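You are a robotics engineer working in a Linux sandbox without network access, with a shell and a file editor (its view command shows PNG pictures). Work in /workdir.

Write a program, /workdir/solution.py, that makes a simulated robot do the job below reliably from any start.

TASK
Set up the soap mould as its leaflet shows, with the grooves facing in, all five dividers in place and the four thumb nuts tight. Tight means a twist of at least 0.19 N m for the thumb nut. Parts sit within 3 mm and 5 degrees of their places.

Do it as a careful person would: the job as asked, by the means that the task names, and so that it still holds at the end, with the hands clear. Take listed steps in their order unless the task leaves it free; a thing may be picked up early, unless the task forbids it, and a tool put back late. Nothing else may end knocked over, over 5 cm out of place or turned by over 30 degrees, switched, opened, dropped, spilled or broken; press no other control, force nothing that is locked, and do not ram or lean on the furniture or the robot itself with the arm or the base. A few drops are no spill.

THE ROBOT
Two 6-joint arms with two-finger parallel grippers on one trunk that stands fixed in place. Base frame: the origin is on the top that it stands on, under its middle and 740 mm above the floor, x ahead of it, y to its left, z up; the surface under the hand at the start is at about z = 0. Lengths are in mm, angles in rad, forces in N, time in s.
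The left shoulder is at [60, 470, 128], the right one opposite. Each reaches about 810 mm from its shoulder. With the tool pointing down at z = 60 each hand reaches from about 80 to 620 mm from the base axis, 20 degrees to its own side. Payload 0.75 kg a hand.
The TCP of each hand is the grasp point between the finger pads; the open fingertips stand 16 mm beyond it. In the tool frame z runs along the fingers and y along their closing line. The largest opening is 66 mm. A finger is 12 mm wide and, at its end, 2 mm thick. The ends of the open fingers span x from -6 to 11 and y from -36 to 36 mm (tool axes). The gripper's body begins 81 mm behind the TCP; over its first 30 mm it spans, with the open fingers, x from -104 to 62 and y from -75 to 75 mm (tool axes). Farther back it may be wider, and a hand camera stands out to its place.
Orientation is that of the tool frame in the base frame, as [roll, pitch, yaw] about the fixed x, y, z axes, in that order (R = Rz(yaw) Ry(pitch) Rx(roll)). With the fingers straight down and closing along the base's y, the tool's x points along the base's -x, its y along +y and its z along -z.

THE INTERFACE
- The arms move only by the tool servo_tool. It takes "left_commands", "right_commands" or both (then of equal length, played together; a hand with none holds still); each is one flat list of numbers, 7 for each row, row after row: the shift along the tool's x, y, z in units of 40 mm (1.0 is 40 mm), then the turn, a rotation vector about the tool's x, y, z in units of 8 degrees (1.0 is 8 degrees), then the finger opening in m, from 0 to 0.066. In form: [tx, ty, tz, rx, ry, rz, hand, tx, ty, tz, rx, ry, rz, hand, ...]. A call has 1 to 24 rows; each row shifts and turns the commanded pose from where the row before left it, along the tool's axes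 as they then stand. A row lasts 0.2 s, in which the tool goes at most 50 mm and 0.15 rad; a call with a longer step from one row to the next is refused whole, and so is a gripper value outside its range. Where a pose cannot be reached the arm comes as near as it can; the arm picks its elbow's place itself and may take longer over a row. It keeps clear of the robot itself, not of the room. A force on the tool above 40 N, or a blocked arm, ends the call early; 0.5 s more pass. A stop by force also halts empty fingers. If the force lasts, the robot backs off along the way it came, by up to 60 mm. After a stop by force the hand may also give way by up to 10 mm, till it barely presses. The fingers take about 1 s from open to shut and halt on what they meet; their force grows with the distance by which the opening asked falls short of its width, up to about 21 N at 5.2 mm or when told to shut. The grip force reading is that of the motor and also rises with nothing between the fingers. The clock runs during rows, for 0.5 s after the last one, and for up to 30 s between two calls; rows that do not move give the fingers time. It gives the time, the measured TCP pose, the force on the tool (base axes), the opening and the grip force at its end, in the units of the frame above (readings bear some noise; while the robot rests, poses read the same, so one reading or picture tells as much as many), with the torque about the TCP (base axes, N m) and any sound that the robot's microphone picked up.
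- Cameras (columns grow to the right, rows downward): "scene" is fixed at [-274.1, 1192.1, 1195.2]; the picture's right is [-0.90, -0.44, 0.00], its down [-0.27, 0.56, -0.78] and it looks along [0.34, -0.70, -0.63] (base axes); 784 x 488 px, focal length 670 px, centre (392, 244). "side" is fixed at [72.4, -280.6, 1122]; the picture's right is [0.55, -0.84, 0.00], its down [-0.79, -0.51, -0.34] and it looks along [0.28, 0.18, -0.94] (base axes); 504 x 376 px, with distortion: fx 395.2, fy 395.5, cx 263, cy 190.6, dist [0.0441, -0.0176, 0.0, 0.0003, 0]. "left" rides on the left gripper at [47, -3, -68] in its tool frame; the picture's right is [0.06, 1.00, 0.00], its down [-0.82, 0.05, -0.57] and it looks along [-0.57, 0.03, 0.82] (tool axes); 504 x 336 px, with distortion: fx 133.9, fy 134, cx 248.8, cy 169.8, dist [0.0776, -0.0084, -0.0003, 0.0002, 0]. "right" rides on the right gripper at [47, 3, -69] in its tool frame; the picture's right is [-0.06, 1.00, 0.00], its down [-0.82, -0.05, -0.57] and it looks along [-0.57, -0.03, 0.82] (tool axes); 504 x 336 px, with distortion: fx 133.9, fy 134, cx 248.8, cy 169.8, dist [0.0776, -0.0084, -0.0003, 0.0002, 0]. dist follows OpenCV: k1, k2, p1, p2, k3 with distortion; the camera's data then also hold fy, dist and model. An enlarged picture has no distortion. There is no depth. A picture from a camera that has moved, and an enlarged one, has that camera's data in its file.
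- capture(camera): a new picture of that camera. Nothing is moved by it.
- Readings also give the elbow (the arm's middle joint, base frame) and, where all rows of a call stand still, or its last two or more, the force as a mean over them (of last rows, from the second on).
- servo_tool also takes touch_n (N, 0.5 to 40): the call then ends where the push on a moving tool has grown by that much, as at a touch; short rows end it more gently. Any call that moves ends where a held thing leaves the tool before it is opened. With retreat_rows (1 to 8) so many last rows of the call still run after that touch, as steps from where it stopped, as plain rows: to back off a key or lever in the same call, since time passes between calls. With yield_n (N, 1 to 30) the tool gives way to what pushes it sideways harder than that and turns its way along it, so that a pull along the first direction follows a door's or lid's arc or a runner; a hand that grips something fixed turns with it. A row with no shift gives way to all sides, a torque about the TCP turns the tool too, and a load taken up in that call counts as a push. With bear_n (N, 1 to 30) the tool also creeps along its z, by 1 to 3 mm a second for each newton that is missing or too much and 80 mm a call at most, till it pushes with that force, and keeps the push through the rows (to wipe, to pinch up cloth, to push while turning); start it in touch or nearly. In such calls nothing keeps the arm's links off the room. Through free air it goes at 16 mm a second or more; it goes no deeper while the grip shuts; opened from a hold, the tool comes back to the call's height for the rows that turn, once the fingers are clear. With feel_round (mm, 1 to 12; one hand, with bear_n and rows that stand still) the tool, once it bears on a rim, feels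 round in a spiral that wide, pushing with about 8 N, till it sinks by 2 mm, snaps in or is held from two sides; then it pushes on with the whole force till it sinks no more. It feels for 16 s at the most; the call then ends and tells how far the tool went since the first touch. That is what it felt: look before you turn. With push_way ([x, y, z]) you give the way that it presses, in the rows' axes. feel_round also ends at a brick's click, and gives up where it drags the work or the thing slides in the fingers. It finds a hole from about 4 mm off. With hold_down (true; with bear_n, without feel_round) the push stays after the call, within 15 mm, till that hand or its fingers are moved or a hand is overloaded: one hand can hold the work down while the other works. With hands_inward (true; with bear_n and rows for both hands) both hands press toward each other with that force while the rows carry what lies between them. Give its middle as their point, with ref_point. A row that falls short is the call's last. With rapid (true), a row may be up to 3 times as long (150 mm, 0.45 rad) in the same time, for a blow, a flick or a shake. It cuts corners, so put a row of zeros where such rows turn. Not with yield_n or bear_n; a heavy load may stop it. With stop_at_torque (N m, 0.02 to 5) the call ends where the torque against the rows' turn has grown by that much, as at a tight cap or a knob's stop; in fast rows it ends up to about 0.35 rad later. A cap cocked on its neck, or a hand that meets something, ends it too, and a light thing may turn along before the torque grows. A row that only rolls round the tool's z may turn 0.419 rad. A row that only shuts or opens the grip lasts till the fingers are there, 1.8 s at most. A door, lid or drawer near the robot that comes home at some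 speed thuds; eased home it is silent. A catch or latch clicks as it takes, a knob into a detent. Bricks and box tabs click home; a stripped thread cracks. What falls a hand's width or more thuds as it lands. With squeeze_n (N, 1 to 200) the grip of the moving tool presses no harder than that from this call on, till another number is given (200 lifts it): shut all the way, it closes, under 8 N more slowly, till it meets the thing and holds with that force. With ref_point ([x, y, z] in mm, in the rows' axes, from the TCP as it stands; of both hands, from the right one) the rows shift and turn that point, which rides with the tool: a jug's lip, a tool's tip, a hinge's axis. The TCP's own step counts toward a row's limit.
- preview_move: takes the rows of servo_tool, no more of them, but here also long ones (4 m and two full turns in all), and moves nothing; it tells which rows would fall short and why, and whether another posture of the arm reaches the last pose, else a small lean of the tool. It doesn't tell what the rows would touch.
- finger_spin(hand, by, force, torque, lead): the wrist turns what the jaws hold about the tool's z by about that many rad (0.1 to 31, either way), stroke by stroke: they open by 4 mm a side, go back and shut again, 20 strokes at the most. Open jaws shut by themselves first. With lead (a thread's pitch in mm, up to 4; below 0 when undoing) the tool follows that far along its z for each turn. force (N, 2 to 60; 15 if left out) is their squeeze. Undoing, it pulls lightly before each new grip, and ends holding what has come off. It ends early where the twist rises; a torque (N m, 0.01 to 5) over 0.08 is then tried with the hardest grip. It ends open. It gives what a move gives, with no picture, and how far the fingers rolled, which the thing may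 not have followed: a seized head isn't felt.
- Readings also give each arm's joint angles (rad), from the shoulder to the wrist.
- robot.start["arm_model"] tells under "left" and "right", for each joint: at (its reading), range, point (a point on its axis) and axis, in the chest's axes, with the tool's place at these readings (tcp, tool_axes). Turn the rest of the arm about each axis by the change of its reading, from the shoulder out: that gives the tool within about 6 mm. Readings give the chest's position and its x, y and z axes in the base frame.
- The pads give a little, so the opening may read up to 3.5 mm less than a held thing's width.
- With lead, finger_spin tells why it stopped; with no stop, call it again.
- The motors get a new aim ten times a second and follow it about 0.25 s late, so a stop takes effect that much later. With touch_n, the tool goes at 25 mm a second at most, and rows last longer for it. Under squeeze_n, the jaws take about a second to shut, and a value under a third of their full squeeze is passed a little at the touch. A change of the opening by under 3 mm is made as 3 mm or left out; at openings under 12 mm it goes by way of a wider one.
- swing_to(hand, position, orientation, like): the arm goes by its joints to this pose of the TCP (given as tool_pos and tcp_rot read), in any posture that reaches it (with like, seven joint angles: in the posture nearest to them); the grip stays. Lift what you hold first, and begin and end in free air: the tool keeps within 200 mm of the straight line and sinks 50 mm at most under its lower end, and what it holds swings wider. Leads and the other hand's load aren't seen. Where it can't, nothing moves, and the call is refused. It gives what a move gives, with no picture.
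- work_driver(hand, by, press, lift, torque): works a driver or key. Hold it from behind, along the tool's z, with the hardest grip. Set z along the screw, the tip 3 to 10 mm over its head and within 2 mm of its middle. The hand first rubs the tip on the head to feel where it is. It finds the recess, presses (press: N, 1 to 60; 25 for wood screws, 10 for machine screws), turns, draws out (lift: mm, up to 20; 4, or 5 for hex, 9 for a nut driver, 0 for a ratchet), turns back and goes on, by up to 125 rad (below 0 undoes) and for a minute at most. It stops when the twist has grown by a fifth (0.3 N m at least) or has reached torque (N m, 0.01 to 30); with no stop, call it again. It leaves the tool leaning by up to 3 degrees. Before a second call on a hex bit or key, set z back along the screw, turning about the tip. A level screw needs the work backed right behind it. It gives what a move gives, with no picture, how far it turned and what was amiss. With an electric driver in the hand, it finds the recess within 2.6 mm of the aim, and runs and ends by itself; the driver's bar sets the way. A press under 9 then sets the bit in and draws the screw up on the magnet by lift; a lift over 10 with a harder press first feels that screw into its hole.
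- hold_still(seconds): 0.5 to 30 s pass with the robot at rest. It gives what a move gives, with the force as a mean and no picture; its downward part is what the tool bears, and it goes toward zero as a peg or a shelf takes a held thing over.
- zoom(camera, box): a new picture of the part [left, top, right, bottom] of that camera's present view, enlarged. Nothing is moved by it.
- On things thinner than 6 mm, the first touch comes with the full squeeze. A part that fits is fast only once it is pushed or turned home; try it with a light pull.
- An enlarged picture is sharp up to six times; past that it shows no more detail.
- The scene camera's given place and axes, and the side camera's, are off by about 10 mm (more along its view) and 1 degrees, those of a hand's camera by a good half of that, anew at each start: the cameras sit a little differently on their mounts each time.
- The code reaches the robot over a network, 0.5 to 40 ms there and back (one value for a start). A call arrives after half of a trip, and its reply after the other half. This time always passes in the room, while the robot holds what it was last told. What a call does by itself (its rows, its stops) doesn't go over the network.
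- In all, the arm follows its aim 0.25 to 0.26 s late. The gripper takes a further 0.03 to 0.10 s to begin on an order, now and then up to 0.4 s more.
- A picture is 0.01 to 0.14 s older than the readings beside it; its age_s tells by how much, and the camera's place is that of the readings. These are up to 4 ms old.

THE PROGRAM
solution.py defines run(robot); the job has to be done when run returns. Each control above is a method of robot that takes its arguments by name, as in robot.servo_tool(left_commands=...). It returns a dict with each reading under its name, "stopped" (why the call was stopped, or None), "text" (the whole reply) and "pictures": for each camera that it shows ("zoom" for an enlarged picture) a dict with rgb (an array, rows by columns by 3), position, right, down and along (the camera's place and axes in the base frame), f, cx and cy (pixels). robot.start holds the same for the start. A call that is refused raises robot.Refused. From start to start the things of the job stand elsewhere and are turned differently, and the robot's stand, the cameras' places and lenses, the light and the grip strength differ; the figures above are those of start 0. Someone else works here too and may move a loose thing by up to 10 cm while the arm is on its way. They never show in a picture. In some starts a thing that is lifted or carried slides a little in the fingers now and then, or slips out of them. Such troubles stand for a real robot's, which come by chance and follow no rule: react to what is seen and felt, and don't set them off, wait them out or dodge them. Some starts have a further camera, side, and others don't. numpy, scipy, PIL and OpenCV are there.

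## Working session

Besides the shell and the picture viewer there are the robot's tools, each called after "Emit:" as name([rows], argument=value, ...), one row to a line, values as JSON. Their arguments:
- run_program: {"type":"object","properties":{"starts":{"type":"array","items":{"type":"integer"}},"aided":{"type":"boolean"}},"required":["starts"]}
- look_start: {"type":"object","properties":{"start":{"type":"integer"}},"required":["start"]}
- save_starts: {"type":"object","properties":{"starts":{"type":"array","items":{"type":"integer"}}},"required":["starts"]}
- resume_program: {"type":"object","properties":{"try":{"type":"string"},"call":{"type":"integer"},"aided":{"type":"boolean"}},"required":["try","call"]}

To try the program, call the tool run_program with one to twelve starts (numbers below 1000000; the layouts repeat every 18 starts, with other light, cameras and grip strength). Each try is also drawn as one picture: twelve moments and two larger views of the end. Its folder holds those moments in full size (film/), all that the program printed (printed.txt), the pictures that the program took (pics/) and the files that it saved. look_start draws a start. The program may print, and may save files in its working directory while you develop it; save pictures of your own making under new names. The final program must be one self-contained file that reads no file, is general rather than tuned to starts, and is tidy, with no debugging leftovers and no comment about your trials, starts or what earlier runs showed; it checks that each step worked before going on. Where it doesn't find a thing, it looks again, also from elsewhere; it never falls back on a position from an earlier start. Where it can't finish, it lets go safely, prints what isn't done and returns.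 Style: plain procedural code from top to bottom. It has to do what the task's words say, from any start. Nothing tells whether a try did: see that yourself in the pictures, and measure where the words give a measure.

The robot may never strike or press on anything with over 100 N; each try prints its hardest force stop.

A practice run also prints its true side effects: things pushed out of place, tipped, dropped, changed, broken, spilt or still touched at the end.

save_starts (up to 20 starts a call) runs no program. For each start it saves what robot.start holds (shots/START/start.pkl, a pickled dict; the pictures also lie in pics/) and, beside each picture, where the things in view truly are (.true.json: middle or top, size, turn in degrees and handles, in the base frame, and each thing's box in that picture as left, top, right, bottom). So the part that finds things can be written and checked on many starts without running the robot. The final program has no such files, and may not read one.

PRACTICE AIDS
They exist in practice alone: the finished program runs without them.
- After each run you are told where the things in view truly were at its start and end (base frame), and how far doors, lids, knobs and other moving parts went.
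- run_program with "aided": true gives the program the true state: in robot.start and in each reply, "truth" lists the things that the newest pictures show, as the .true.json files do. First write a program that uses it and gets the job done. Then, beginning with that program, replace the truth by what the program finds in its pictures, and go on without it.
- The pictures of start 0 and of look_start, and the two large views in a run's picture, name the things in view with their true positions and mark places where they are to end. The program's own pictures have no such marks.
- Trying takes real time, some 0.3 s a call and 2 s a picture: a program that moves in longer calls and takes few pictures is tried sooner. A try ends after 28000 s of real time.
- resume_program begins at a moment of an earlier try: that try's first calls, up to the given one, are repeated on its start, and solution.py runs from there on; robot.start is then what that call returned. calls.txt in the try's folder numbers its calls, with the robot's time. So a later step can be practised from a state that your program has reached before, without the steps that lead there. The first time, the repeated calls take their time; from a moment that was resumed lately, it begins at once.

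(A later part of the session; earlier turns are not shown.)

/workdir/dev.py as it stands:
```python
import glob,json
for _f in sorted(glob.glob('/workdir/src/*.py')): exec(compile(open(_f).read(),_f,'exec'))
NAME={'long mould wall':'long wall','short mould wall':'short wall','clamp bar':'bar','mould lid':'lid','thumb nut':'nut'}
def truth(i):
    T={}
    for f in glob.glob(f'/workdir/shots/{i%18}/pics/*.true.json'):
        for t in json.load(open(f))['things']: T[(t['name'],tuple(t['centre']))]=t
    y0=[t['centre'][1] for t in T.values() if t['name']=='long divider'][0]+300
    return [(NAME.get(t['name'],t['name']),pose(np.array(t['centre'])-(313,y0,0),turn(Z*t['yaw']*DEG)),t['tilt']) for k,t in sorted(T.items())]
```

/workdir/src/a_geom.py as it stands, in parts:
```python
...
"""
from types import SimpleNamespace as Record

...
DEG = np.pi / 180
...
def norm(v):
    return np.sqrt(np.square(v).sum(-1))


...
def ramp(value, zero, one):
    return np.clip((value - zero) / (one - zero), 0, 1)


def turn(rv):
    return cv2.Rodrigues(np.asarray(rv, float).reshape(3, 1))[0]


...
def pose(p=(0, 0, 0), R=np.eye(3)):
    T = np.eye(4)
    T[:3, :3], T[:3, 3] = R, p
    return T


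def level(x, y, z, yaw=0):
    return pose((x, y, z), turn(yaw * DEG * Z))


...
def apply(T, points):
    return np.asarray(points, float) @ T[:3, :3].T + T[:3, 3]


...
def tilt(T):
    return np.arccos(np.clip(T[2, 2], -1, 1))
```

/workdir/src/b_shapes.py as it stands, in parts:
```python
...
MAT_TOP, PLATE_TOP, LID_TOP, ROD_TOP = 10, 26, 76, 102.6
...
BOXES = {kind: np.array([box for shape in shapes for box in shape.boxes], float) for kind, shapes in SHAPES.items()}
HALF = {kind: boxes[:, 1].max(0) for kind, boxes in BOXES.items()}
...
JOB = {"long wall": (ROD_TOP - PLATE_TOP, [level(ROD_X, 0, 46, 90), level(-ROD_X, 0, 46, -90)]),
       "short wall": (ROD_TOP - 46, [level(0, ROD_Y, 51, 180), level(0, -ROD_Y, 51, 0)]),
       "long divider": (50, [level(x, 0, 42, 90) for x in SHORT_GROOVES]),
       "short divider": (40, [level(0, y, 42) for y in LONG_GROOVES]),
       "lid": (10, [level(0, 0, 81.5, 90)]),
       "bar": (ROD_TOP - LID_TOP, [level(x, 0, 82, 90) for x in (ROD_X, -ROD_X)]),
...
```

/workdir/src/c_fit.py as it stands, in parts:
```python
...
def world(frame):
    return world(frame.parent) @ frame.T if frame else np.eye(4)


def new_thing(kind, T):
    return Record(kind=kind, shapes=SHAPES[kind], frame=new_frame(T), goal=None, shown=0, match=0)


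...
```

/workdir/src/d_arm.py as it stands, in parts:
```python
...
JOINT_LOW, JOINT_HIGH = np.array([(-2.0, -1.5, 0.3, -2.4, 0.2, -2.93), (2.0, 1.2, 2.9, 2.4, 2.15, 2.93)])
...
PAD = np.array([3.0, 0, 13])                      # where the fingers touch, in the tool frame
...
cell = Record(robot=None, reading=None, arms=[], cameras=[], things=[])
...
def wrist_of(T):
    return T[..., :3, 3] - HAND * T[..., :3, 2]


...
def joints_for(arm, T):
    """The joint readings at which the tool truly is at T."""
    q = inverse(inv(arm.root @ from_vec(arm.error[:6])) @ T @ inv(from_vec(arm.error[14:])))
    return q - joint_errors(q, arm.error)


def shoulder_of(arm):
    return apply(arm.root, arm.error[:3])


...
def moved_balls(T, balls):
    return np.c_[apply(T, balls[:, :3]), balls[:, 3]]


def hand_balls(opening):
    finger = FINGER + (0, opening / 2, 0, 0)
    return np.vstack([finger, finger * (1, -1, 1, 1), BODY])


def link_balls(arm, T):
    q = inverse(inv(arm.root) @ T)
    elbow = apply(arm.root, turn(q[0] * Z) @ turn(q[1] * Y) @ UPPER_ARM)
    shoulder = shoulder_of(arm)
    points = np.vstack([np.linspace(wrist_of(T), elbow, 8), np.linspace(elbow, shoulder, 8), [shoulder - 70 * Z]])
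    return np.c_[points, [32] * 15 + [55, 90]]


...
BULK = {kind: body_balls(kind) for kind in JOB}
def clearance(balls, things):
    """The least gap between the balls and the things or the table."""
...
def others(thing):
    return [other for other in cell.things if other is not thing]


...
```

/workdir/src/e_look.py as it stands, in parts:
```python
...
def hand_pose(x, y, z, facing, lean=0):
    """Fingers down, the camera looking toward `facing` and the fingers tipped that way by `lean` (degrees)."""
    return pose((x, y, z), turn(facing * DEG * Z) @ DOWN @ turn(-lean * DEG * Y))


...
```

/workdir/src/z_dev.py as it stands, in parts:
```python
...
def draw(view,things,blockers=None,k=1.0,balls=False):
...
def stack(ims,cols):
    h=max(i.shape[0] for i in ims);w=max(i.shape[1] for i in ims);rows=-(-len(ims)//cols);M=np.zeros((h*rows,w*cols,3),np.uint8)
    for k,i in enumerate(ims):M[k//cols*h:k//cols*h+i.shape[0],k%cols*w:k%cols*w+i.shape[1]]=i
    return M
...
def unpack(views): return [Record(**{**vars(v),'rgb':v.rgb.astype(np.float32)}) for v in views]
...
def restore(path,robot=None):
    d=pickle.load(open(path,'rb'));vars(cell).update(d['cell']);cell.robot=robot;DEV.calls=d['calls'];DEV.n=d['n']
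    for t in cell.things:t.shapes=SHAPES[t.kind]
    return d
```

```bash
cd /workdir; for i in 0 1 2 3; do echo == $i; cat runs/010_start$i/log.txt | cut -c1-170; done
```

```text
== 0
mould 0.25 306.0 -120.0 90.0 0.43 [ 305.87 -112.93   -0.  ]
mould 0.18 306.0 -88.0 90.0 0.42 [306.24 -91.06   0.  ]
mould 0.17 326.0 -120.0 90.0 0.43 [ 319.53 -112.44    0.  ]
[1 c6] mould base:0.46/1041 mat:0.33/854 leaflet:0.58/336
mount left [ 1.59 -1.26  2.89  0.25 -0.14  0.17] [0.61, 0.73]
mount left [ 0.13  0.06  0.01  0.04 -0.07 -0.01] [0.84, 0.87]
mount left [ 0.03  0.01 -0.03  0.   -0.02  0.02] [0.63, 0.77]
[2 c19] hand base:0.44/174 left d[-7.2  6.8 -0.9  1.6 -0.9 -1. ]
[3 c21] hand base:0.44/229 left d[-0.4 -0.6 -0.3  0.2 -0.2  0.1]
[4 c24] hand base:0.45/165 left d[ 0.3 -0.2  0.1  0.   0.1  0. ]
[5 c26] hand base:0.45/142 left d[ 0.4  0.3  0.5 -0.   0.1 -0.1]
[6 c28] hand base:0.55/197 left d[-0.8 -0.2 -0.4  0.1 -0.1  0. ]
[7 c32] hand base:0.50/116 mat:0.43/74 left d[ 0.6  0.1 -0.5  0.3 -0.2  0.1]
[8 c36] hand base:0.59/67 mat:0.58/78 left d[ 0.7  0.2 -0.   0.1 -0.2 -0. ]
[9 c40] hand base:0.52/133 mat:0.28/118 left d[-1.  -0.8 -0.6 -0.1  0.1  0. ]
[10 c44] hand base:0.44/178 mat:0.27/143 left d[-0.2  0.1 -0.8 -0.  -0.  -0. ]
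[  4.97  -7.06  -0.68  -2.01  -2.88   0.59  14.03  -1.47   3.44 -31.87  -6.16 -10.4    0.3    0.66]
mount right [  1.17   2.57 -10.38   0.12  -0.07   0.37] [0.77, 0.67]
mount right [-0.04  0.1   0.01  0.06  0.02  0.02] [0.9, 0.87]
mount right [ 0.    0.04 -0.04  0.02  0.01 -0.  ] [0.79, 0.69]
[11 c52] hand base:0.37/153 right d[17.5 -7.1 -2.7 -4.2  0.6  3. ]
[12 c54] hand base:0.38/210 right d[ 1.9 -0.8  0.1 -0.4  0.1  0.2]
[13 c57] hand base:0.43/146 right d[-0.9 -3.9 -1.  -0.   0.  -0. ]
[14 c59] hand base:0.43/156 right d[ 0.1  0.6 -0.   0.  -0.   0.2]
[15 c61] hand base:0.38/199 right d[-1.2  0.6  1.2 -0.4 -0.  -0.2]
[16 c65] hand base:0.54/112 mat:0.60/81 right d[ 0.1  0.3 -1.  -0.1 -0.3 -0.1]
[17 c69] hand base:0.52/79 mat:0.58/80 right d[-0.  -1.6  0.4 -0.1  0.1  0.2]
[18 c73] hand base:0.27/137 mat:0.41/116 right d[-0.5 -0.3 -0.2  0.   0.1  0.1]
[19 c77] hand base:0.34/169 mat:0.41/137 right d[-0.2 -0.8  0.5 -0.2  0.   0. ]
[ 17.6  -12.06  -0.86   3.8    3.2   -0.61  -9.78   2.46 -10.18  40.23  66.82  38.29  -2.06  -0.97]
CHECKPOINT survey call 78 t 102.6 real 104 cpu 3
== 1
mould 0.49 318.0 -24.0 90.0 0.39 [317.2  -14.66  -0.  ]
mould 0.37 318.0 2.0 90.0 0.4 [317.55   0.56  -0.  ]
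mould 0.28 316.0 -12.0 90.0 0.4 [316.07  -7.57  -0.  ]
[1 c6] mould base:0.45/1140 mat:0.42/850 leaflet:0.56/412
mount left [-2.08  1.13  1.32  0.25  0.34  0.64] [0.65, 0.65]
mount left [-0.13  0.01  0.19  0.02  0.11  0.05] [0.81, 0.77]
mount left [-0.02  0.06 -0.13  0.02  0.01 -0.01] [0.66, 0.68]
[2 c19] hand base:0.43/176 left d[-6.5  4.9  0.4 -1.6 -0.3  3.5]
[3 c21] hand base:0.42/231 left d[ 0.6 -0.7 -0.7  0.1 -0.5  0.1]
[4 c24] hand base:0.44/158 left d[-0.3 -0.9 -0.   0.1  0.1 -0.1]
[5 c26] hand base:0.41/158 left d[-0.2  0.3 -0.6  0.  -0.1 -0. ]
[6 c28] hand base:0.57/181 left d[ 0.  -0.6 -0.1 -0.  -0.  -0. ]
[7 c32] hand base:0.59/104 mat:0.54/78 left d[ 0.5 -0.2 -0.7 -0.  -0.4 -0.1]
[8 c36] hand base:0.59/65 mat:0.47/75 left d[ 0.4  0.5 -0.5  0.1 -0.3 -0. ]
[9 c40] hand base:0.48/120 mat:0.33/118 left d[-0.6 -0.1 -0.1 -0.   0.1 -0.1]
[10 c44] hand base:0.42/159 mat:0.34/141 left d[-0.   0.2  0.1 -0.1 -0.  -0. ]
[ -1.84  -3.95  -0.84   4.39   2.02  -0.5   -7.5   -6.83   1.98  29.32 -26.03  49.54  -0.64   0.19]
mount right [-0.62 -4.17 -0.62  0.31 -0.15 -0.28] [0.66, 0.64]
mount right [-0.13  0.09  0.11  0.05  0.06 -0.02] [0.81, 0.74]
mount right [ 0.05  0.01 -0.12  0.01 -0.03  0.  ] [0.69, 0.67]
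[11 c52] hand base:0.39/168 right d[ 3.8 -4.2 -1.  -1.5 -0.3  3.2]
[12 c54] hand base:0.44/225 right d[ 2.9  1.  -0.8 -0.7 -0.3 -0. ]
[13 c57] hand base:0.42/160 right d[ 0.5 -1.2 -1.1  0.1  0.1 -0. ]
[14 c59] hand base:0.50/156 right d[-0.2 -0.2 -0.2 -0.1  0.  -0. ]
[15 c61] hand base:0.41/213 right d[ 2.2 -0.8  0.3 -0.4  0.1 -0. ]
[16 c65] hand base:0.56/111 mat:0.60/102 right d[ 1.6  1.6 -2.6 -0.3 -0.5 -0.1]
[17 c69] hand base:0.45/74 mat:0.61/87 right d[ 0.9  0.2 -0.3 -0.3 -0.2  0.1]
[18 c73] hand base:0.31/149 mat:0.46/118 right d[-0.9  0.3  0.4 -0.  -0.1 -0. ]
[19 c77] hand base:0.44/195 mat:0.51/141 right d[-0.2 -0.8  0.4 -0.1  0.   0. ]
[ 2.46 -4.25  1.06 -0.01  2.72 -0.69 -8.19 -1.67  2.36 18.15 -3.59 46.51 -1.25 -0.11]
CHECKPOINT survey call 78 t 104.5 real 106 cpu 3
== 2
mould 0.42 306.0 0.0 90.0 0.45 [309.97  -4.36  -0.  ]
mould 0.24 308.0 12.0 90.0 0.45 [311.58   3.99  -0.  ]
mould 0.24 296.0 -8.0 90.0 0.45 [302.49 -10.1   -0.  ]
[1 c6] mould base:0.50/889 mat:0.34/853 leaflet:0.60/320
mount left [ 4.33  8.23 -6.1  -0.11 -0.01  0.3 ] [0.75, 0.76]
mount left [ 0.01 -0.01  0.08  0.01 -0.   -0.01] [0.81, 0.84]
mount left [ 0.03  0.06 -0.09  0.03 -0.02  0.01] [0.76, 0.75]
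[2 c19] hand base:0.44/162 left d[ -7.3 -14.7  -2.1   2.1  -3.1  -2.2]
[3 c21] hand base:0.46/219 left d[-1.  -0.7 -0.2 -0.  -0.1  0.1]
[4 c24] hand base:0.50/132 left d[ 0.4 -2.5  0.4  0.   0.  -0.1]
[5 c26] hand base:0.47/148 left d[ 0.1 -0.9  0.4  0.2 -0.1 -0.1]
[6 c28] hand base:0.56/185 left d[ 0.1 -0.3  0.5  0.1  0.  -0.1]
[7 c32] hand base:0.59/106 mat:0.45/60 left d[ 0.2 -0.7 -0.8  0.  -0.3 -0. ]
[8 c36] hand base:0.57/69 mat:0.49/61 left d[-0.   0.2 -0.1  0.1 -0.1 -0. ]
[9 c40] hand base:0.47/106 mat:0.29/117 left d[-0.4 -0.2 -0.4 -0.1  0.1  0. ]
[10 c44] hand base:0.45/156 mat:0.30/136 left d[-0.2  0.3 -0.1  0.  -0.   0.1]
[-14.45  -2.41  -2.34  -1.85   5.11   0.9   15.13  -9.1   -3.02 -51.71 -17.93 -20.59  -0.98   0.  ]
mount right [-4.28  5.28  0.25  0.21  0.16  0.41] [0.74, 0.56]
mount right [-0.09  0.02  0.04  0.02  0.04  0.01] [0.9, 0.77]
mount right [-0.05  0.05 -0.07  0.03  0.04 -0.01] [0.74, 0.56]
[11 c52] hand base:0.41/162 right d[ 7.5  7.9  1.2 -0.1  1.2 -3.8]
[12 c54] hand base:0.43/225 right d[ 0.4  0.9  0.8 -0.2 -0.2 -0.1]
[13 c57] hand base:0.48/141 right d[ 1.2  1.4 -0.1  0.1  0.1  0.1]
[14 c59] hand base:0.49/162 right d[-0.1  0.7  0.8 -0.2 -0.   0. ]
[15 c61] hand base:0.38/192 right d[ 2.4 -1.3 -0.7 -0.3  0.  -0. ]
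[16 c65] hand base:0.55/106 mat:0.55/63 right d[ 1.2  1.3 -2.4 -0.1 -0.4 -0.1]
[17 c69] hand base:0.36/86 mat:0.59/65 right d[ 0.5 -0.  -0.5 -0.1 -0.1  0.1]
[18 c73] hand base:0.28/101 mat:0.37/122 right d[-0.5 -0.1  0.2  0.1  0.1  0. ]
[19 c77] hand base:0.41/161 mat:0.41/140 right d[-0.3 -0.8  0.3 -0.1  0.1  0.1]
[ -8.81  -6.02   2.8   -1.17  -2.13  -0.13   0.16   4.81   7.19  -8.59  -0.13 -65.52  -2.3    0.22]
CHECKPOINT survey call 78 t 102.8 real 103 cpu 3
== 3
mould 0.33 306.0 14.0 90.0 0.45 [306.94  12.98   0.  ]
mould 0.27 306.0 0.0 90.0 0.45 [306.62   4.31   0.  ]
mould 0.22 318.0 16.0 90.0 0.45 [314.78  14.62   0.  ]
[1 c6] mould base:0.52/1074 mat:0.38/995 leaflet:0.63/336
mount left [ 9.76  4.24  1.11  0.13 -0.21  0.31] [0.79, 0.72]
mount left [ 0.12  0.    0.08  0.01 -0.06 -0.  ] [0.83, 0.79]
mount left [ 0.06  0.04 -0.04  0.02 -0.05  0.01] [0.82, 0.74]
[2 c19] hand base:0.40/160 left d[18.9 -2.6  1.9 -1.   2.2  1. ]
[3 c21] hand base:0.46/225 left d[ 2.6 -0.9  0.8  0.3 -0.2  0.1]
[4 c24] hand base:0.48/138 left d[ 0.9 -0.7 -0.2 -0.1  0.1  0. ]
[5 c26] hand base:0.45/150 left d[ 0.6 -1.8  1.4  0.   0.  -0. ]
[6 c28] hand base:0.52/210 left d[-0.2 -0.6 -0.5 -0.2 -0.1  0.1]
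[7 c32] hand base:0.58/105 mat:0.43/64 left d[ 0.3 -0.5 -1.2 -0.1 -0.2 -0. ]
[8 c36] hand base:0.59/63 mat:0.44/58 left d[ 1.   0.8  0.1  0.1  0.  -0.1]
[9 c40] hand base:0.50/94 mat:0.23/121 left d[-0.7  0.4 -0.  -0.1  0.1 -0. ]
[10 c44] hand base:0.47/156 mat:0.23/142 left d[-0.3  0.5  0.3 -0.   0.1 -0. ]
[-7.25 14.51  0.31  6.43 -5.87 -0.17 -0.8   4.05 -0.91 30.45 10.39 14.91 -0.3   0.01]
mount right [ 3.23  1.06 -3.23  0.13  0.12 -0.03] [0.81, 0.78]
mount right [-0.11  0.06 -0.03  0.02  0.05  0.01] [0.88, 0.81]
mount right [-0.03  0.02  0.01  0.02  0.03 -0.01] [0.84, 0.79]
[11 c52] hand base:0.47/150 right d[-22.8   9.3  -2.1  -1.2  -2.9   2.1]
[12 c54] hand base:0.42/223 right d[-1.6  0.7  0.  -0.  -0.2 -0.2]
[13 c57] hand base:0.47/156 right d[ 0.2  1.8  0.4 -0.1  0.   0. ]
[14 c59] hand base:0.47/154 right d[ 0.1  0.5 -0.6 -0.2 -0.1  0.1]
[15 c61] hand base:0.42/207 right d[ 2.9 -0.5 -0.2 -0.4  0.1  0.1]
[16 c65] hand base:0.60/98 mat:0.64/85 right d[ 0.9  2.  -1.9 -0.3 -0.4 -0.1]
[17 c69] hand base:0.51/77 mat:0.68/79 right d[ 0.4  0.6  0.1 -0.3 -0.2  0. ]
[18 c73] hand base:0.34/133 mat:0.49/118 right d[-0.2  0.4  0.6  0.   0.1 -0.1]
[19 c77] hand base:0.36/181 mat:0.51/142 right d[-0.7 -0.8  0.  -0.2  0.  -0. ]
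[-10.56  13.91  -0.46   5.95   3.01  -0.66  -9.2    3.89  -7.7   39.77 -26.86  23.95  -2.34  -0.48]
CHECKPOINT survey call 78 t 100.4 real 100 cpu 3
```

```bash
cd /workdir; for d in runs/010_start{4..8} runs/011_start{9..17}; do echo == $d; grep -E "mould " $d/log.txt | cut -c1-120 | tail -1;  grep -E "hand" $d/log.txt | sed -e 's/.*hand //' | awk '{printf "%s ", $1} END {print ""}'; done
```

```text
== runs/010_start4
[1 c6] mould base:0.44/1118 mat:0.37/752 leaflet:0.59/351
base:0.50/170 base:0.48/226 base:0.44/149 base:0.44/137 base:0.57/197 base:0.54/113 base:0.59/67 base:0.51/135 base:0.48/180 base:0.43/160 base:0.44/216 base:0.47/147 base:0.49/161 base:0.35/195 base:0.56/109 base:0.49/72 base:0.27/121 base:0.41/172 
== runs/010_start5
[1 c6] mould base:0.50/1067 mat:0.38/887 leaflet:0.61/364
base:0.42/161 base:0.44/218 base:0.45/159 base:0.43/143 base:0.59/196 base:0.54/117 base:0.56/72 base:0.53/130 base:0.45/172 base:0.43/159 base:0.41/213 base:0.47/139 base:0.47/154 base:0.41/210 base:0.56/110 base:0.47/74 base:0.30/127 base:0.40/173 
== runs/010_start6
[1 c6] mould base:0.52/1034 mat:0.39/917 leaflet:0.62/328
base:0.41/177 base:0.46/245 base:0.46/165 base:0.50/177 base:0.58/176 base:0.59/104 base:0.45/69 base:0.52/127 base:0.44/169 base:0.53/149 base:0.47/242 base:0.49/148 base:0.50/170 base:0.45/151 base:0.51/109 base:0.38/61 base:0.29/92 base:0.38/159 
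== runs/010_start7
[1 c6] mould base:0.47/1125 mat:0.28/889 leaflet:0.52/386
base:0.51/179 base:0.48/241 base:0.49/166 base:0.52/161 base:0.58/181 base:0.60/106 base:0.43/70 base:0.52/132 base:0.48/173 base:0.44/163 base:0.43/216 base:0.47/155 base:0.52/163 base:0.41/208 base:0.61/98 base:0.45/76 base:0.33/140 base:0.42/184 
== runs/010_start8
[1 c6] mould base:0.46/1042 mat:0.36/876 leaflet:0.60/319
base:0.42/185 base:0.43/247 base:0.45/162 base:0.41/171 base:0.52/179 base:0.58/104 base:0.48/68 base:0.53/97 base:0.45/151 base:0.42/156 base:0.42/212 base:0.47/138 base:0.47/145 base:0.41/209 base:0.57/109 base:0.45/75 base:0.33/130 base:0.40/172 
== runs/011_start9
[1 c6] mould base:0.45/1112 mat:0.32/973 leaflet:0.59/380
base:0.41/171 base:0.42/222 base:0.51/134 base:0.42/140 base:0.53/196 base:0.51/119 base:0.55/69 base:0.47/132 base:0.44/174 base:0.44/174 base:0.45/235 base:0.47/156 base:0.49/174 base:0.42/193 base:0.58/109 base:0.47/64 base:0.31/128 base:0.45/171 
== runs/011_start10
[1 c6] mould base:0.35/1054 mat:0.33/896 leaflet:0.55/337
base:0.42/171 base:0.50/237 base:0.51/144 base:0.50/157 base:0.53/200 base:0.61/105 base:0.44/63 base:0.46/116 base:0.46/158 base:0.44/171 base:0.41/233 base:0.45/153 base:0.46/156 base:0.32/209 base:0.56/109 base:0.44/68 base:0.30/135 base:0.39/178 
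== runs/011_start11
[1 c6] mould base:0.41/1136 mat:0.35/924 leaflet:0.52/377
base:0.49/176 base:0.49/238 base:0.46/154 base:0.50/167 base:0.59/190 base:0.61/104 base:0.59/64 base:0.54/135 base:0.45/182 base:0.38/150 base:0.41/212 base:0.47/141 base:0.47/129 base:0.41/210 base:0.55/110 base:0.44/74 base:0.33/148 base:0.39/187 
== runs/011_start12
[1 c6] mould base:0.54/701 mat:0.38/723 leaflet:0.56/280
base:0.41/158 base:0.45/222 base:0.45/153 base:0.46/150 base:0.58/186 base:0.59/107 base:0.62/67 base:0.53/144 base:0.44/184 base:0.42/173 base:0.42/231 base:0.45/160 base:0.47/154 base:0.41/205 base:0.55/109 base:0.46/73 base:0.31/140 base:0.39/195 
== runs/011_start13
[1 c6] mould base:0.45/1048 mat:0.39/809 leaflet:0.56/360
base:0.42/162 base:0.42/218 base:0.44/154 base:0.45/151 base:0.57/194 base:0.59/96 base:0.56/71 base:0.50/136 base:0.44/170 base:0.42/169 base:0.43/242 base:0.47/157 base:0.47/167 base:0.42/188 base:0.59/104 base:0.41/65 base:0.29/133 base:0.42/173 
== runs/011_start14
[1 c6] mould base:0.43/1127 mat:0.35/853 leaflet:0.56/355
base:0.44/162 base:0.48/223 base:0.48/154 base:0.51/149 base:0.55/190 base:0.59/105 base:0.54/68 base:0.48/128 base:0.50/168 base:0.42/173 base:0.44/216 base:0.48/153 base:0.50/152 base:0.37/193 base:0.56/113 base:0.42/76 base:0.32/131 base:0.39/172 
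== runs/011_start15
[1 c6] mould base:0.51/813 mat:0.45/720 leaflet:0.54/316
base:0.37/165 base:0.41/223 base:0.42/146 base:0.39/154 base:0.55/190 base:0.59/106 base:0.57/68 base:0.51/126 base:0.41/169 base:0.42/141 base:0.44/224 base:0.49/140 base:0.45/153 base:0.40/209 base:0.57/109 base:0.39/73 base:0.29/128 base:0.40/174 
== runs/011_start16
[1 c6] mould base:0.46/1138 mat:0.35/904 leaflet:0.57/400
base:0.46/172 base:0.46/230 base:0.65/100 base:0.45/132 base:0.52/192 base:0.53/109 base:0.43/71 base:0.53/96 base:0.49/150 base:0.45/159 base:0.46/211 base:0.49/138 base:0.52/150 base:0.44/208 base:0.57/111 base:0.44/75 base:0.32/143 base:0.43/188 
== runs/011_start17
[1 c6] mould base:0.49/1060 mat:0.45/779 leaflet:0.60/319
base:0.45/175 base:0.45/238 base:0.43/174 base:0.45/155 base:0.54/193 base:0.55/116 base:0.50/69 base:0.51/142 base:0.48/188 base:0.41/164 base:0.45/230 base:0.46/150 base:0.51/165 base:0.38/194 base:0.56/109 base:0.44/67 base:0.33/132 base:0.43/175 
```

```bash
cd /workdir; cat > v/a1.py <<'E'
exec(open('/workdir/dev.py').read())
import sys
def load(i):
    d=restore(f'/workdir/runs/{"010" if i<9 else "011"}_start{i}/ck_survey.pkl');return unpack(d['views'])
if __name__=='__main__':
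    i=int(sys.argv[1]);V=load(i)
    ims=[draw(v,[],k=504/v.size[0]) for v in V]
    cv2.imwrite('v/o.jpg',stack(ims[:18],3))
    for k,T,t in truth(i):print(k,T[:3,3],round(np.degrees(np.arctan2(T[1,0],T[0,0]))),t)
E
python v/a1.py 15
```

```text
bar [112. 295.  16.] -90 0
bar [162. 452.  15.] -93 4
long divider [ 147. -300.   26.] -90 0
long divider [ 205. -300.   26.] -90 0
long wall [147.   0.  30.] -90 0
long wall [ 178. -216.   30.] -89 0
lid [-61. 307.  32.] -11 0
short divider [  -3. -394.   26.] 0 0
short divider [  -3. -342.   26.] 0 0
short divider [  -3. -290.   26.] 0 0
short wall [   2. -163.   35.] 6 0
short wall [  26. -436.   35.] 1 0
nut [ 64. 167.  18.] 147 0
nut [217. 205.  18.] -90 0
nut [217. 385.  18.] -90 0
nut [275. 264.   8.] -180 0
```

View /workdir/v/o.jpg

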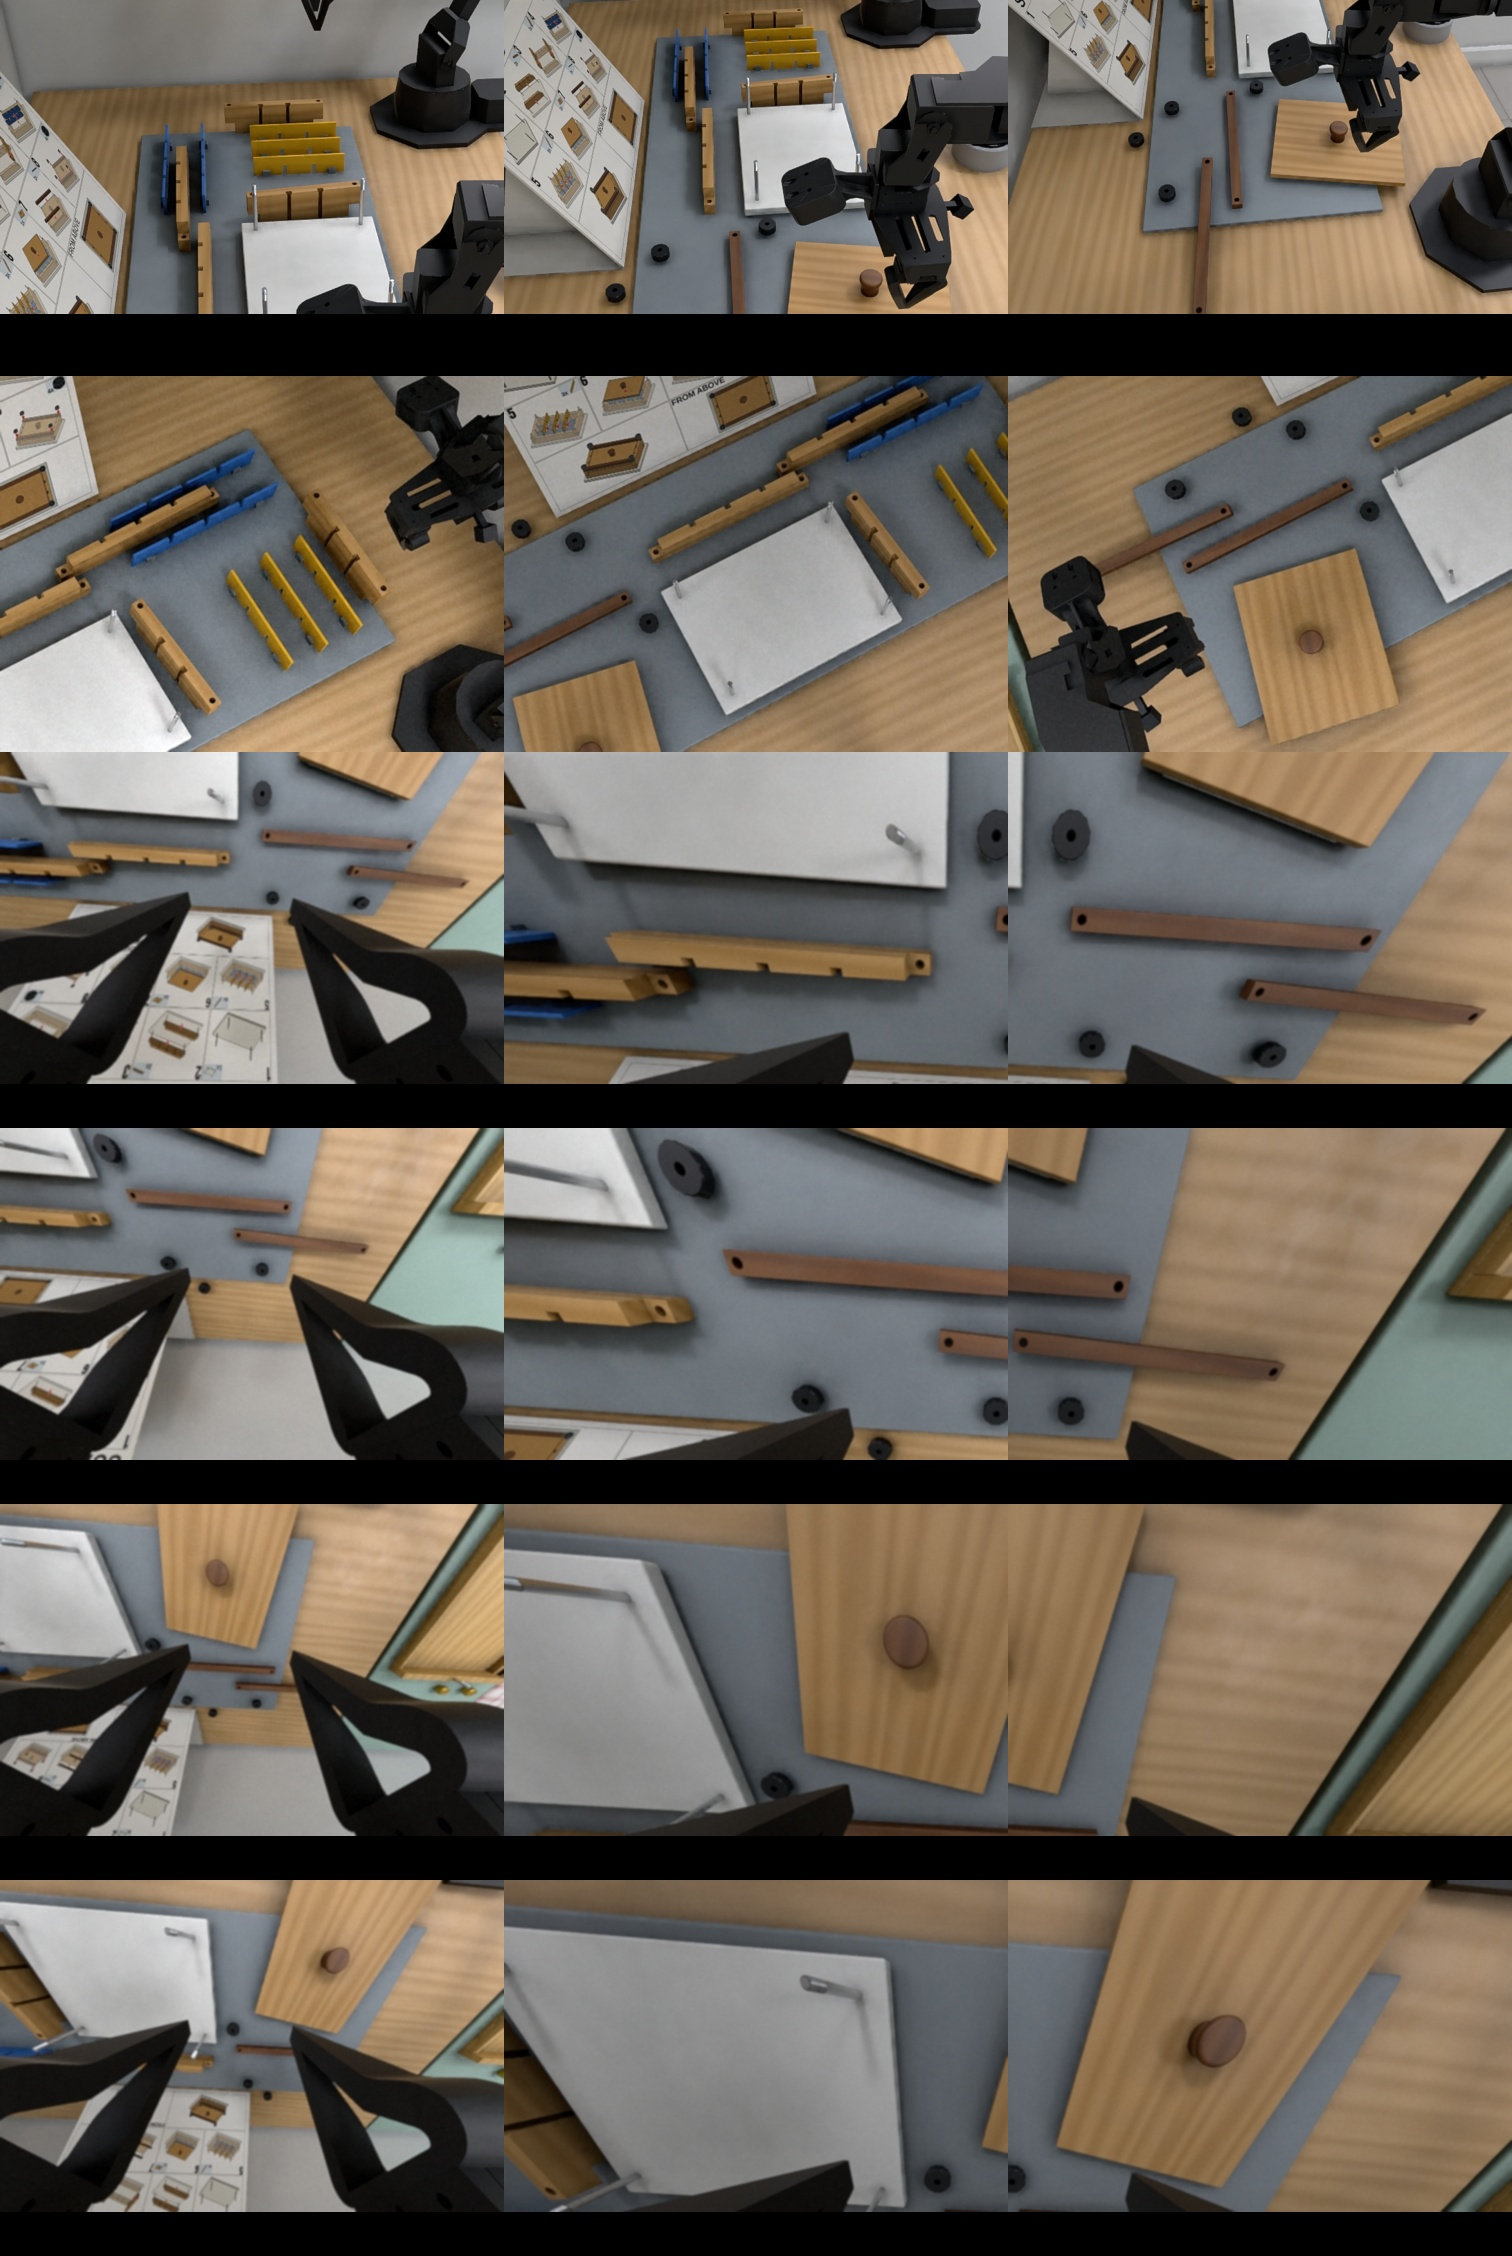

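```bash
cd /workdir; cat > src/g_plan.py <<'E'


# ---------------------------------------------------------------- planning
# A part gets to its goal in legs. Each leg is one arm with one grip, and ends at the goal,
# on a free spot where the part can stand, or in the air where the other hand takes it.

HOVER = 45


def new_grip(T, width, cost, final):
    return Record(T=T @ pose(-PAD), width=width, cost=cost, final=final)


def slab_grips(kind, offsets, depth):
    grips = []
    for roll, x, facing, lean in product((0, 90, 180, 270), offsets, (0, 180), range(-48, 49, 8)):
        wide, deep = HALF[kind][1:] if roll % 180 == 0 else HALF[kind][:0:-1]
        z = max(deep - depth, 4 - deep + 5 * abs(np.sin(lean * DEG)))
        T = pose(R=turn(roll * DEG * X)) @ hand_pose(x, 0, z, facing, lean)
        grips.append(new_grip(T, 2 * wide, (lean / 50) ** 2 + (x / 40) ** 2, roll == 0))
    return grips


GRIPS = {"long wall": slab_grips("long wall", (-27, -14, 14, 27), 12),
         "short wall": slab_grips("short wall", (-38, -9, 0, 9, 38), 12),
         "long divider": slab_grips("long divider", (-30, -14, 14, 30), 8),
         "short divider": slab_grips("short divider", (-40, -8, 0, 8, 40), 7),
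         "bar": slab_grips("bar", (-25, 0, 25), 7),
         "lid": [new_grip(hand_pose(0, 0, 15, facing, lean), 28.6, (lean / 25) ** 2, True)
                 for facing, lean in product(range(0, 360, 15), range(-32, 33, 8))],
         "nut": [new_grip(hand_pose(0, 0, 1.5 - 3 * (lean == 0), facing, lean) @ pose(PAD[0] * (lean == 0) * X), 24.6,
                          abs(lean) / 150, lean == 0) for facing, lean in product(range(0, 360, 15), range(-180, 180, 12))]}


def height_map(things):
    """The height of whatever stands on the table, in 2 mm cells from (-400, -700)."""
    tops = []
    for thing in things:
        for low, high in BOXES[thing.kind]:
            corners = apply(world(thing.frame), list(product(*zip(low, high))))
            tops.append((corners[:, 2].max(), thing.kind, cv2.convexHull(((corners[:, :2] + (400, 700)) / 2).astype(np.int32))))
    heights, firm = np.zeros((700, 500), np.float32), np.ones((700, 500), np.uint8)
    for top, kind, hull in sorted(tops, key=lambda entry: entry[0]):
        cv2.fillConvexPoly(heights, hull, float(top))
        cv2.fillConvexPoly(firm, hull, int(kind in ("mat", "base", "lid") and top < LID_TOP + 2))
    return heights, firm


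def free_spots(part):
    """Poses in which the part could stand clear of everything else, each with its cost."""
    heights, firm = height_map(others(part))
    margin = np.ones((13, 13), np.uint8)
    free = (cv2.dilate(heights, margin) == cv2.erode(heights, margin)) & (cv2.erode(firm, margin) > 0)
    rests = [(np.eye(4), 0)] + [(pose(R=turn(90 * DEG * Y)), 2)] * (part.kind == "nut")
    spots = []
    for (rest, cost), x, y, yaw in product(rests, range(-140, 200, 35), range(-245, 246, 35), range(0, 360, 45)):
        points = apply(level(x, y, 0, yaw) @ rest, BULK[part.kind][:, :3])
        column, row = ((points[:, :2] + (400, 700)) / 2).astype(int).T
        if free[row, column].all() and np.ptp(heights[row, column]) == 0 and points[:, 0].min() > -170:
            T = level(x, y, heights[row[0], column[0]] - points[:, 2].min(), yaw) @ rest
            spots.append((T, cost + np.hypot(x, y) / 400))
    return sorted(spots, key=lambda spot: spot[1] % 2)[:240]


def meeting_points():
    middle = sum(shoulder_of(arm) for arm in cell.arms) / 2
    return [level(-40, middle[1], 150, yaw) @ pose(R=turn(roll * DEG * X))
            for yaw, roll in product(range(0, 360, 45), range(0, 360, 45))]


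def open_goals(kind):
    taken = [thing.goal for thing in cell.things if thing.kind == kind]
    spins = {"nut": range(0, 360, 30), "long wall": [0], "short wall": [0]}.get(kind, (0, 180))
    return [(number, T @ level(0, 0, 0, spin)) for number, T in enumerate(JOB[kind][1]) if number not in taken for spin in spins]


def strain(arm, tools):
    """How awkward each of these tool poses is for the arm; infinite where it is out of reach."""
    span = norm(wrist_of(tools) - shoulder_of(arm))
    cost, near = np.full(span.shape, np.inf), (span < 602) & (span > 220) & (tools[..., 2, 2] < -0.55)
    if near.any():
        q = joints_for(arm, tools[near])
        slack = np.minimum(q - JOINT_LOW, JOINT_HIGH - q).min(-1)
        cost[near] = np.where(slack < 0, np.inf, ramp(slack, 0.25, 0) ** 2 + 3 * ramp(span[near], 560, 602) ** 3)
    return cost + (1 + tools[..., 2, 2])


def approach_opening(grip):
    return min(grip.width + 14, 66)


def crowding(arm, part, grip, place):
    """The cost of how near the hand comes to other things when it has the part at this place."""
    T = place.T @ grip.T
    balls = np.vstack([moved_balls(T, hand_balls(approach_opening(grip))), link_balls(arm, T)[:6]])
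    if clearance(balls + (0, 0, 1, 0), others(part)) < 0:
        return np.inf
    return 2 * ramp(clearance(balls + (0, 0, 6, 0), others(part)), 6, 0) ** 2


def hands_apart(giver, taker):
    a, b = (moved_balls(grip.T, hand_balls(approach_opening(grip))) for grip in (giver, taker))
    return (norm(a[:, None, :3] - b[:, :3]) - a[:, None, 3] - b[:, 3]).min() > 14


def plan_legs(part, holder=None):
    """The cheapest legs (arm, grip, place) that bring the part to an open goal, and their cost.

    A part that an arm holds already begins with that arm and the grip that it has.
    """
    grips = [holder.grip] * bool(holder) + GRIPS[part.kind]
    places = [Record(T=world(part.frame), use="start", rise=HOVER, cost=np.inf)]
    places += [Record(T=T, use="goal", number=number, rise=JOB[part.kind][0] + 8, cost=0) for number, T in open_goals(part.kind)]
    if "divider" not in part.kind:
        places += [Record(T=T, use="rest", rise=HOVER, cost=3 + cost) for T, cost in free_spots(part)]
    if part.kind not in ("lid", "nut"):
        places += [Record(T=T, use="air", rise=0, cost=7) for T in meeting_points()]
    use, toll, rise = (np.array([getattr(place, name) for place in places]) for name in ("use", "cost", "rise"))
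    tools = np.array([place.T for place in places]) @ np.array([grip.T for grip in grips])[:, None]
    raised = tools + rise[:, None, None] * np.outer(np.eye(4)[2], np.eye(4)[3])
    cost = np.array([np.maximum(strain(arm, tools), strain(arm, raised)) for arm in cell.arms])
    cost += np.array([[grip.cost] for grip in grips]) * np.where(use == "goal", 1, 0.25)
    cost[:, np.array([not grip.final for grip in grips])[:, None] & (use == "goal")] = np.inf
    if holder:
        cost[:, :, 0] = np.inf
        cost[cell.arms.index(holder), 0, 0] = 0
    checked = {(a, g, 0) for a, g in product((0, 1), (0,)) if holder}
    for _ in range(1500):
        ahead = np.where(use == "goal", 0, np.inf) * np.ones((2, 1))
        for _ in range(4):
            leaving = cost + (ahead + toll)[:, None]
            taking = cost + leaving.min(2, keepdims=True)
            best = taking.min(1)
            ahead = np.where(use == "goal", 0, np.where(use == "air", best[::-1], best.min(0)))
        if not np.isfinite(ahead[0, 0]):
            break
        legs, steps, at, sound = [], [], 0, True
        while use[at] != "goal" and sound:
            a = 1 - a if use[at] == "air" else best[:, at].argmin()
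            g = taking[a, :, at].argmin()
            if use[at] == "air" and not hands_apart(legs[-1][1], grips[g]):
                cost[a, g, at], sound = np.inf, False
            steps += [(a, g, at), (a, g, leaving[a, g].argmin())]
            at = steps[-1][2]
            legs.append((cell.arms[a], grips[g], places[at]))
        fresh = set(steps) - checked
        for a, g, p in fresh:
            cost[a, g, p] += crowding(cell.arms[a], part, grips[g], places[p])
        checked |= fresh
        if sound and not fresh:
            return legs, ahead[0, 0]
    return [], np.inf
E
sed -i 's/^from types import SimpleNamespace as Record/from itertools import product\nfrom types import SimpleNamespace as Record/' src/a_geom.py
cat > v/p1.py <<'E'
exec(open('/workdir/v/a1.py').read().split("if __name__")[0])
def add_truth(i):
    for k,T,t in truth(i):
        if t>10 and k!='nut': T=T@pose(R=turn(t*DEG*X))
        cell.things.append(new_thing(k,T))
def desc(leg):
    arm,g,p=leg;pad=apply(g.T,PAD);z=g.T[:3,2]
    return f"{arm.name[0]}[x{pad[0]:.0f} l{np.degrees(np.arccos(-z[2])):.0f}]>{p.use}({p.T[0,3]:.0f},{p.T[1,3]:.0f},{p.T[2,3]:.0f} y{np.degrees(np.arctan2(p.T[1,0],p.T[0,0])):.0f} t{tilt(p.T)/DEG:.0f})"
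if __name__=='__main__':
  for i in map(int,sys.argv[1:]):
    load(i);add_truth(i);print('==',i)
    for kind in JOB:
        for _ in JOB[kind][1]:
            t0=time.time()
            c=[(plan_legs(p),p) for p in cell.things if p.kind==kind and p.goal is None]
            (legs,cost),p=min(c,key=lambda e:e[0][1])
            print(f'{kind} {p.frame.T[:3,3]} {cost:.1f} {time.time()-t0:.1f}s',*map(desc,legs))
            if legs: p.goal=legs[-1][2].number;p.frame.T=legs[-1][2].T
E
timeout 550 python v/p1.py 0 11
```

```text
== 0Traceback (most recent call last):
  File "/workdir/v/p1.py", line 15, in <module>
    c=[(plan_legs(p),p) for p in cell.things if p.kind==kind and p.goal is None]
        ~~~~~~~~~^^^
  File "/workdir/src/g_plan.py", line 111, in plan_legs
    grips = [holder.grip] * bool(holder) + GRIPS[part.kind]
             ^^^^^^^^^^^
AttributeError: 'NoneType' object has no attribute 'grip'
```

```bash
cd /workdir; sed -i 's/    grips = \[holder.grip\] \* bool(holder) + GRIPS\[part.kind\]/    grips = ([holder.grip] if holder else []) + GRIPS[part.kind]/; s/    checked = {(a, g, 0) for a, g in product((0, 1), (0,)) if holder}/    checked = {(0, 0, 0), (1, 0, 0)} if holder else set()/' src/g_plan.py; timeout 550 python v/p1.py 0
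```

```text
== 0
long wall [147.   0.  30.] 0.2 0.2s r[x14 l0]>goal(75,0,46 y90 t0)
long wall [205.   0.  30.] 0.4 0.1s r[x-14 l16]>goal(-75,0,46 y-90 t0)
short wall [ -87. -169.   35.] 0.0 1.0s r[x0 l0]>goal(0,-114,51 y0 t0)
short wall [ -77. -471.    8.] 10.3 0.9s r[x38 l90]>air(-40,104,150 y180 t45) l[x-38 l8]>goal(0,114,51 y180 t0)
long divider [ 147. -300.   26.] 0.2 0.1s r[x-14 l0]>goal(-23,0,42 y90 t0)
long divider [ 205. -300.   26.] 0.2 0.0s r[x-14 l0]>goal(23,0,42 y90 t0)
short divider [  -3. -394.   26.] 0.0 0.2s r[x0 l0]>goal(0,-54,42 y0 t0)
short divider [  -3. -342.   26.] 0.0 0.1s r[x0 l0]>goal(0,0,42 y0 t0)
short divider [  -3. -290.   26.] 0.0 0.0s r[x0 l0]>goal(0,54,42 y0 t0)
lid [-53. 330.  32.] 1.5 0.0s l[x0 l24]>goal(0,0,82 y90 t0)
bar [128. 261.  16.] 0.5 0.2s l[x0 l24]>goal(-75,0,82 y-90 t0)
bar [ 66. 412.  16.] 1.3 0.1s l[x0 l40]>goal(75,0,82 y90 t0)
nut [-80. 183.  18.] 0.0 1.2s l[x-3 l0]>goal(-75,114,96 y0 t0)
nut [ -5. 176.  18.] 3.2 0.9s l[x-2 l0]>goal(75,114,96 y-120 t0)
nut [206. 400.  18.] 3.3 0.5s l[x0 l12]>rest(0,70,84 y90 t0) r[x-3 l0]>goal(75,-114,96 y0 t0)
nut [205. 159.  18.] 3.4 0.3s l[x0 l24]>rest(-35,35,84 y45 t0) r[x-2 l0]>goal(-75,-114,96 y0 t0)
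```

```bash
cd /workdir; timeout 570 python v/p1.py $(seq 1 17) > v/plans.txt; awk '/^==/ {print; next} { if ($0 ~ /inf|air|rest/ && $1!="nut") print; else if ($1=="nut" && ($0 ~ /inf/ || gsub(/rest/,"rest")>1)) print}' v/plans.txt | cut -c1-190
```

```text
== 1
short wall [ -10. -178.   35.] 3.1 0.1s r[x0 l0]>rest(0,0,51 y-90 t0) l[x0 l8]>goal(0,114,51 y180 t0)
== 2
long wall [195. -29.  30.] 4.2 0.1s r[x14 l24]>rest(-140,-35,20 y-90 t0) r[x-14 l8]>goal(75,0,46 y90 t0)
short wall [ -72. -232.   35.] 3.1 0.1s r[x0 l0]>rest(0,0,51 y90 t0) l[x0 l8]>goal(0,114,51 y180 t0)
== 3
short wall [  32. -474.   13.] 8.9 1.1s r[x9 l90]>air(-40,3,150 y-90 t45) l[x-38 l0]>goal(0,114,51 y180 t0)
== 4
== 5
== 6
short wall [ -10. -178.   35.] 3.1 0.1s r[x0 l0]>rest(0,0,51 y-90 t0) l[x0 l8]>goal(0,114,51 y180 t0)
== 7
== 8
short wall [  29. -250.   35.] 3.1 0.1s r[x0 l0]>rest(0,0,51 y-90 t0) l[x0 l8]>goal(0,114,51 y180 t0)
== 9
nut [219. 178.  18.] inf 0.2s
== 10
short wall [ -10. -178.   35.] 3.1 0.1s r[x0 l0]>rest(0,0,51 y-90 t0) l[x0 l8]>goal(0,114,51 y180 t0)
== 11
short wall [  38. -233.   35.] 3.1 0.1s r[x-9 l8]>rest(0,0,51 y90 t0) l[x0 l0]>goal(0,114,51 y180 t0)
== 12
long wall [209.  23.  30.] 4.6 0.1s r[x27 l32]>rest(-140,35,20 y-90 t0) l[x14 l16]>goal(75,0,46 y90 t0)
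short wall [ -10. -228.   35.] 3.0 0.1s r[x0 l0]>rest(0,0,51 y90 t0) l[x0 l0]>goal(0,114,51 y180 t0)
== 13
long wall [205.   0.  30.] 4.5 0.1s r[x-14 l40]>rest(-140,-140,20 y-90 t0) r[x14 l0]>goal(-75,0,46 y-90 t0)
short wall [  25. -244.   35.] 3.0 0.1s r[x0 l0]>rest(0,0,51 y-90 t0) l[x0 l0]>goal(0,114,51 y180 t0)
== 14
short wall [ -10. -178.   35.] 3.0 0.1s r[x0 l0]>rest(0,0,51 y-90 t0) l[x0 l0]>goal(0,114,51 y180 t0)
== 15
long wall [147.   0.  30.] 4.0 0.1s r[x14 l24]>rest(-140,0,20 y-90 t0) r[x-14 l8]>goal(75,0,46 y90 t0)
short wall [  26. -436.   35.] 3.1 0.1s r[x0 l0]>rest(0,0,51 y-90 t0) l[x0 l8]>goal(0,114,51 y180 t0)
== 16
nut [262. 249.  10.] inf 0.2s
== 17
short wall [ 100. -476.    8.] 8.2 0.5s r[x-38 l90]>air(-40,104,150 y-135 t45) l[x9 l8]>goal(0,114,51 y180 t0)
nut [209. 151.  18.] inf 0.2s
```

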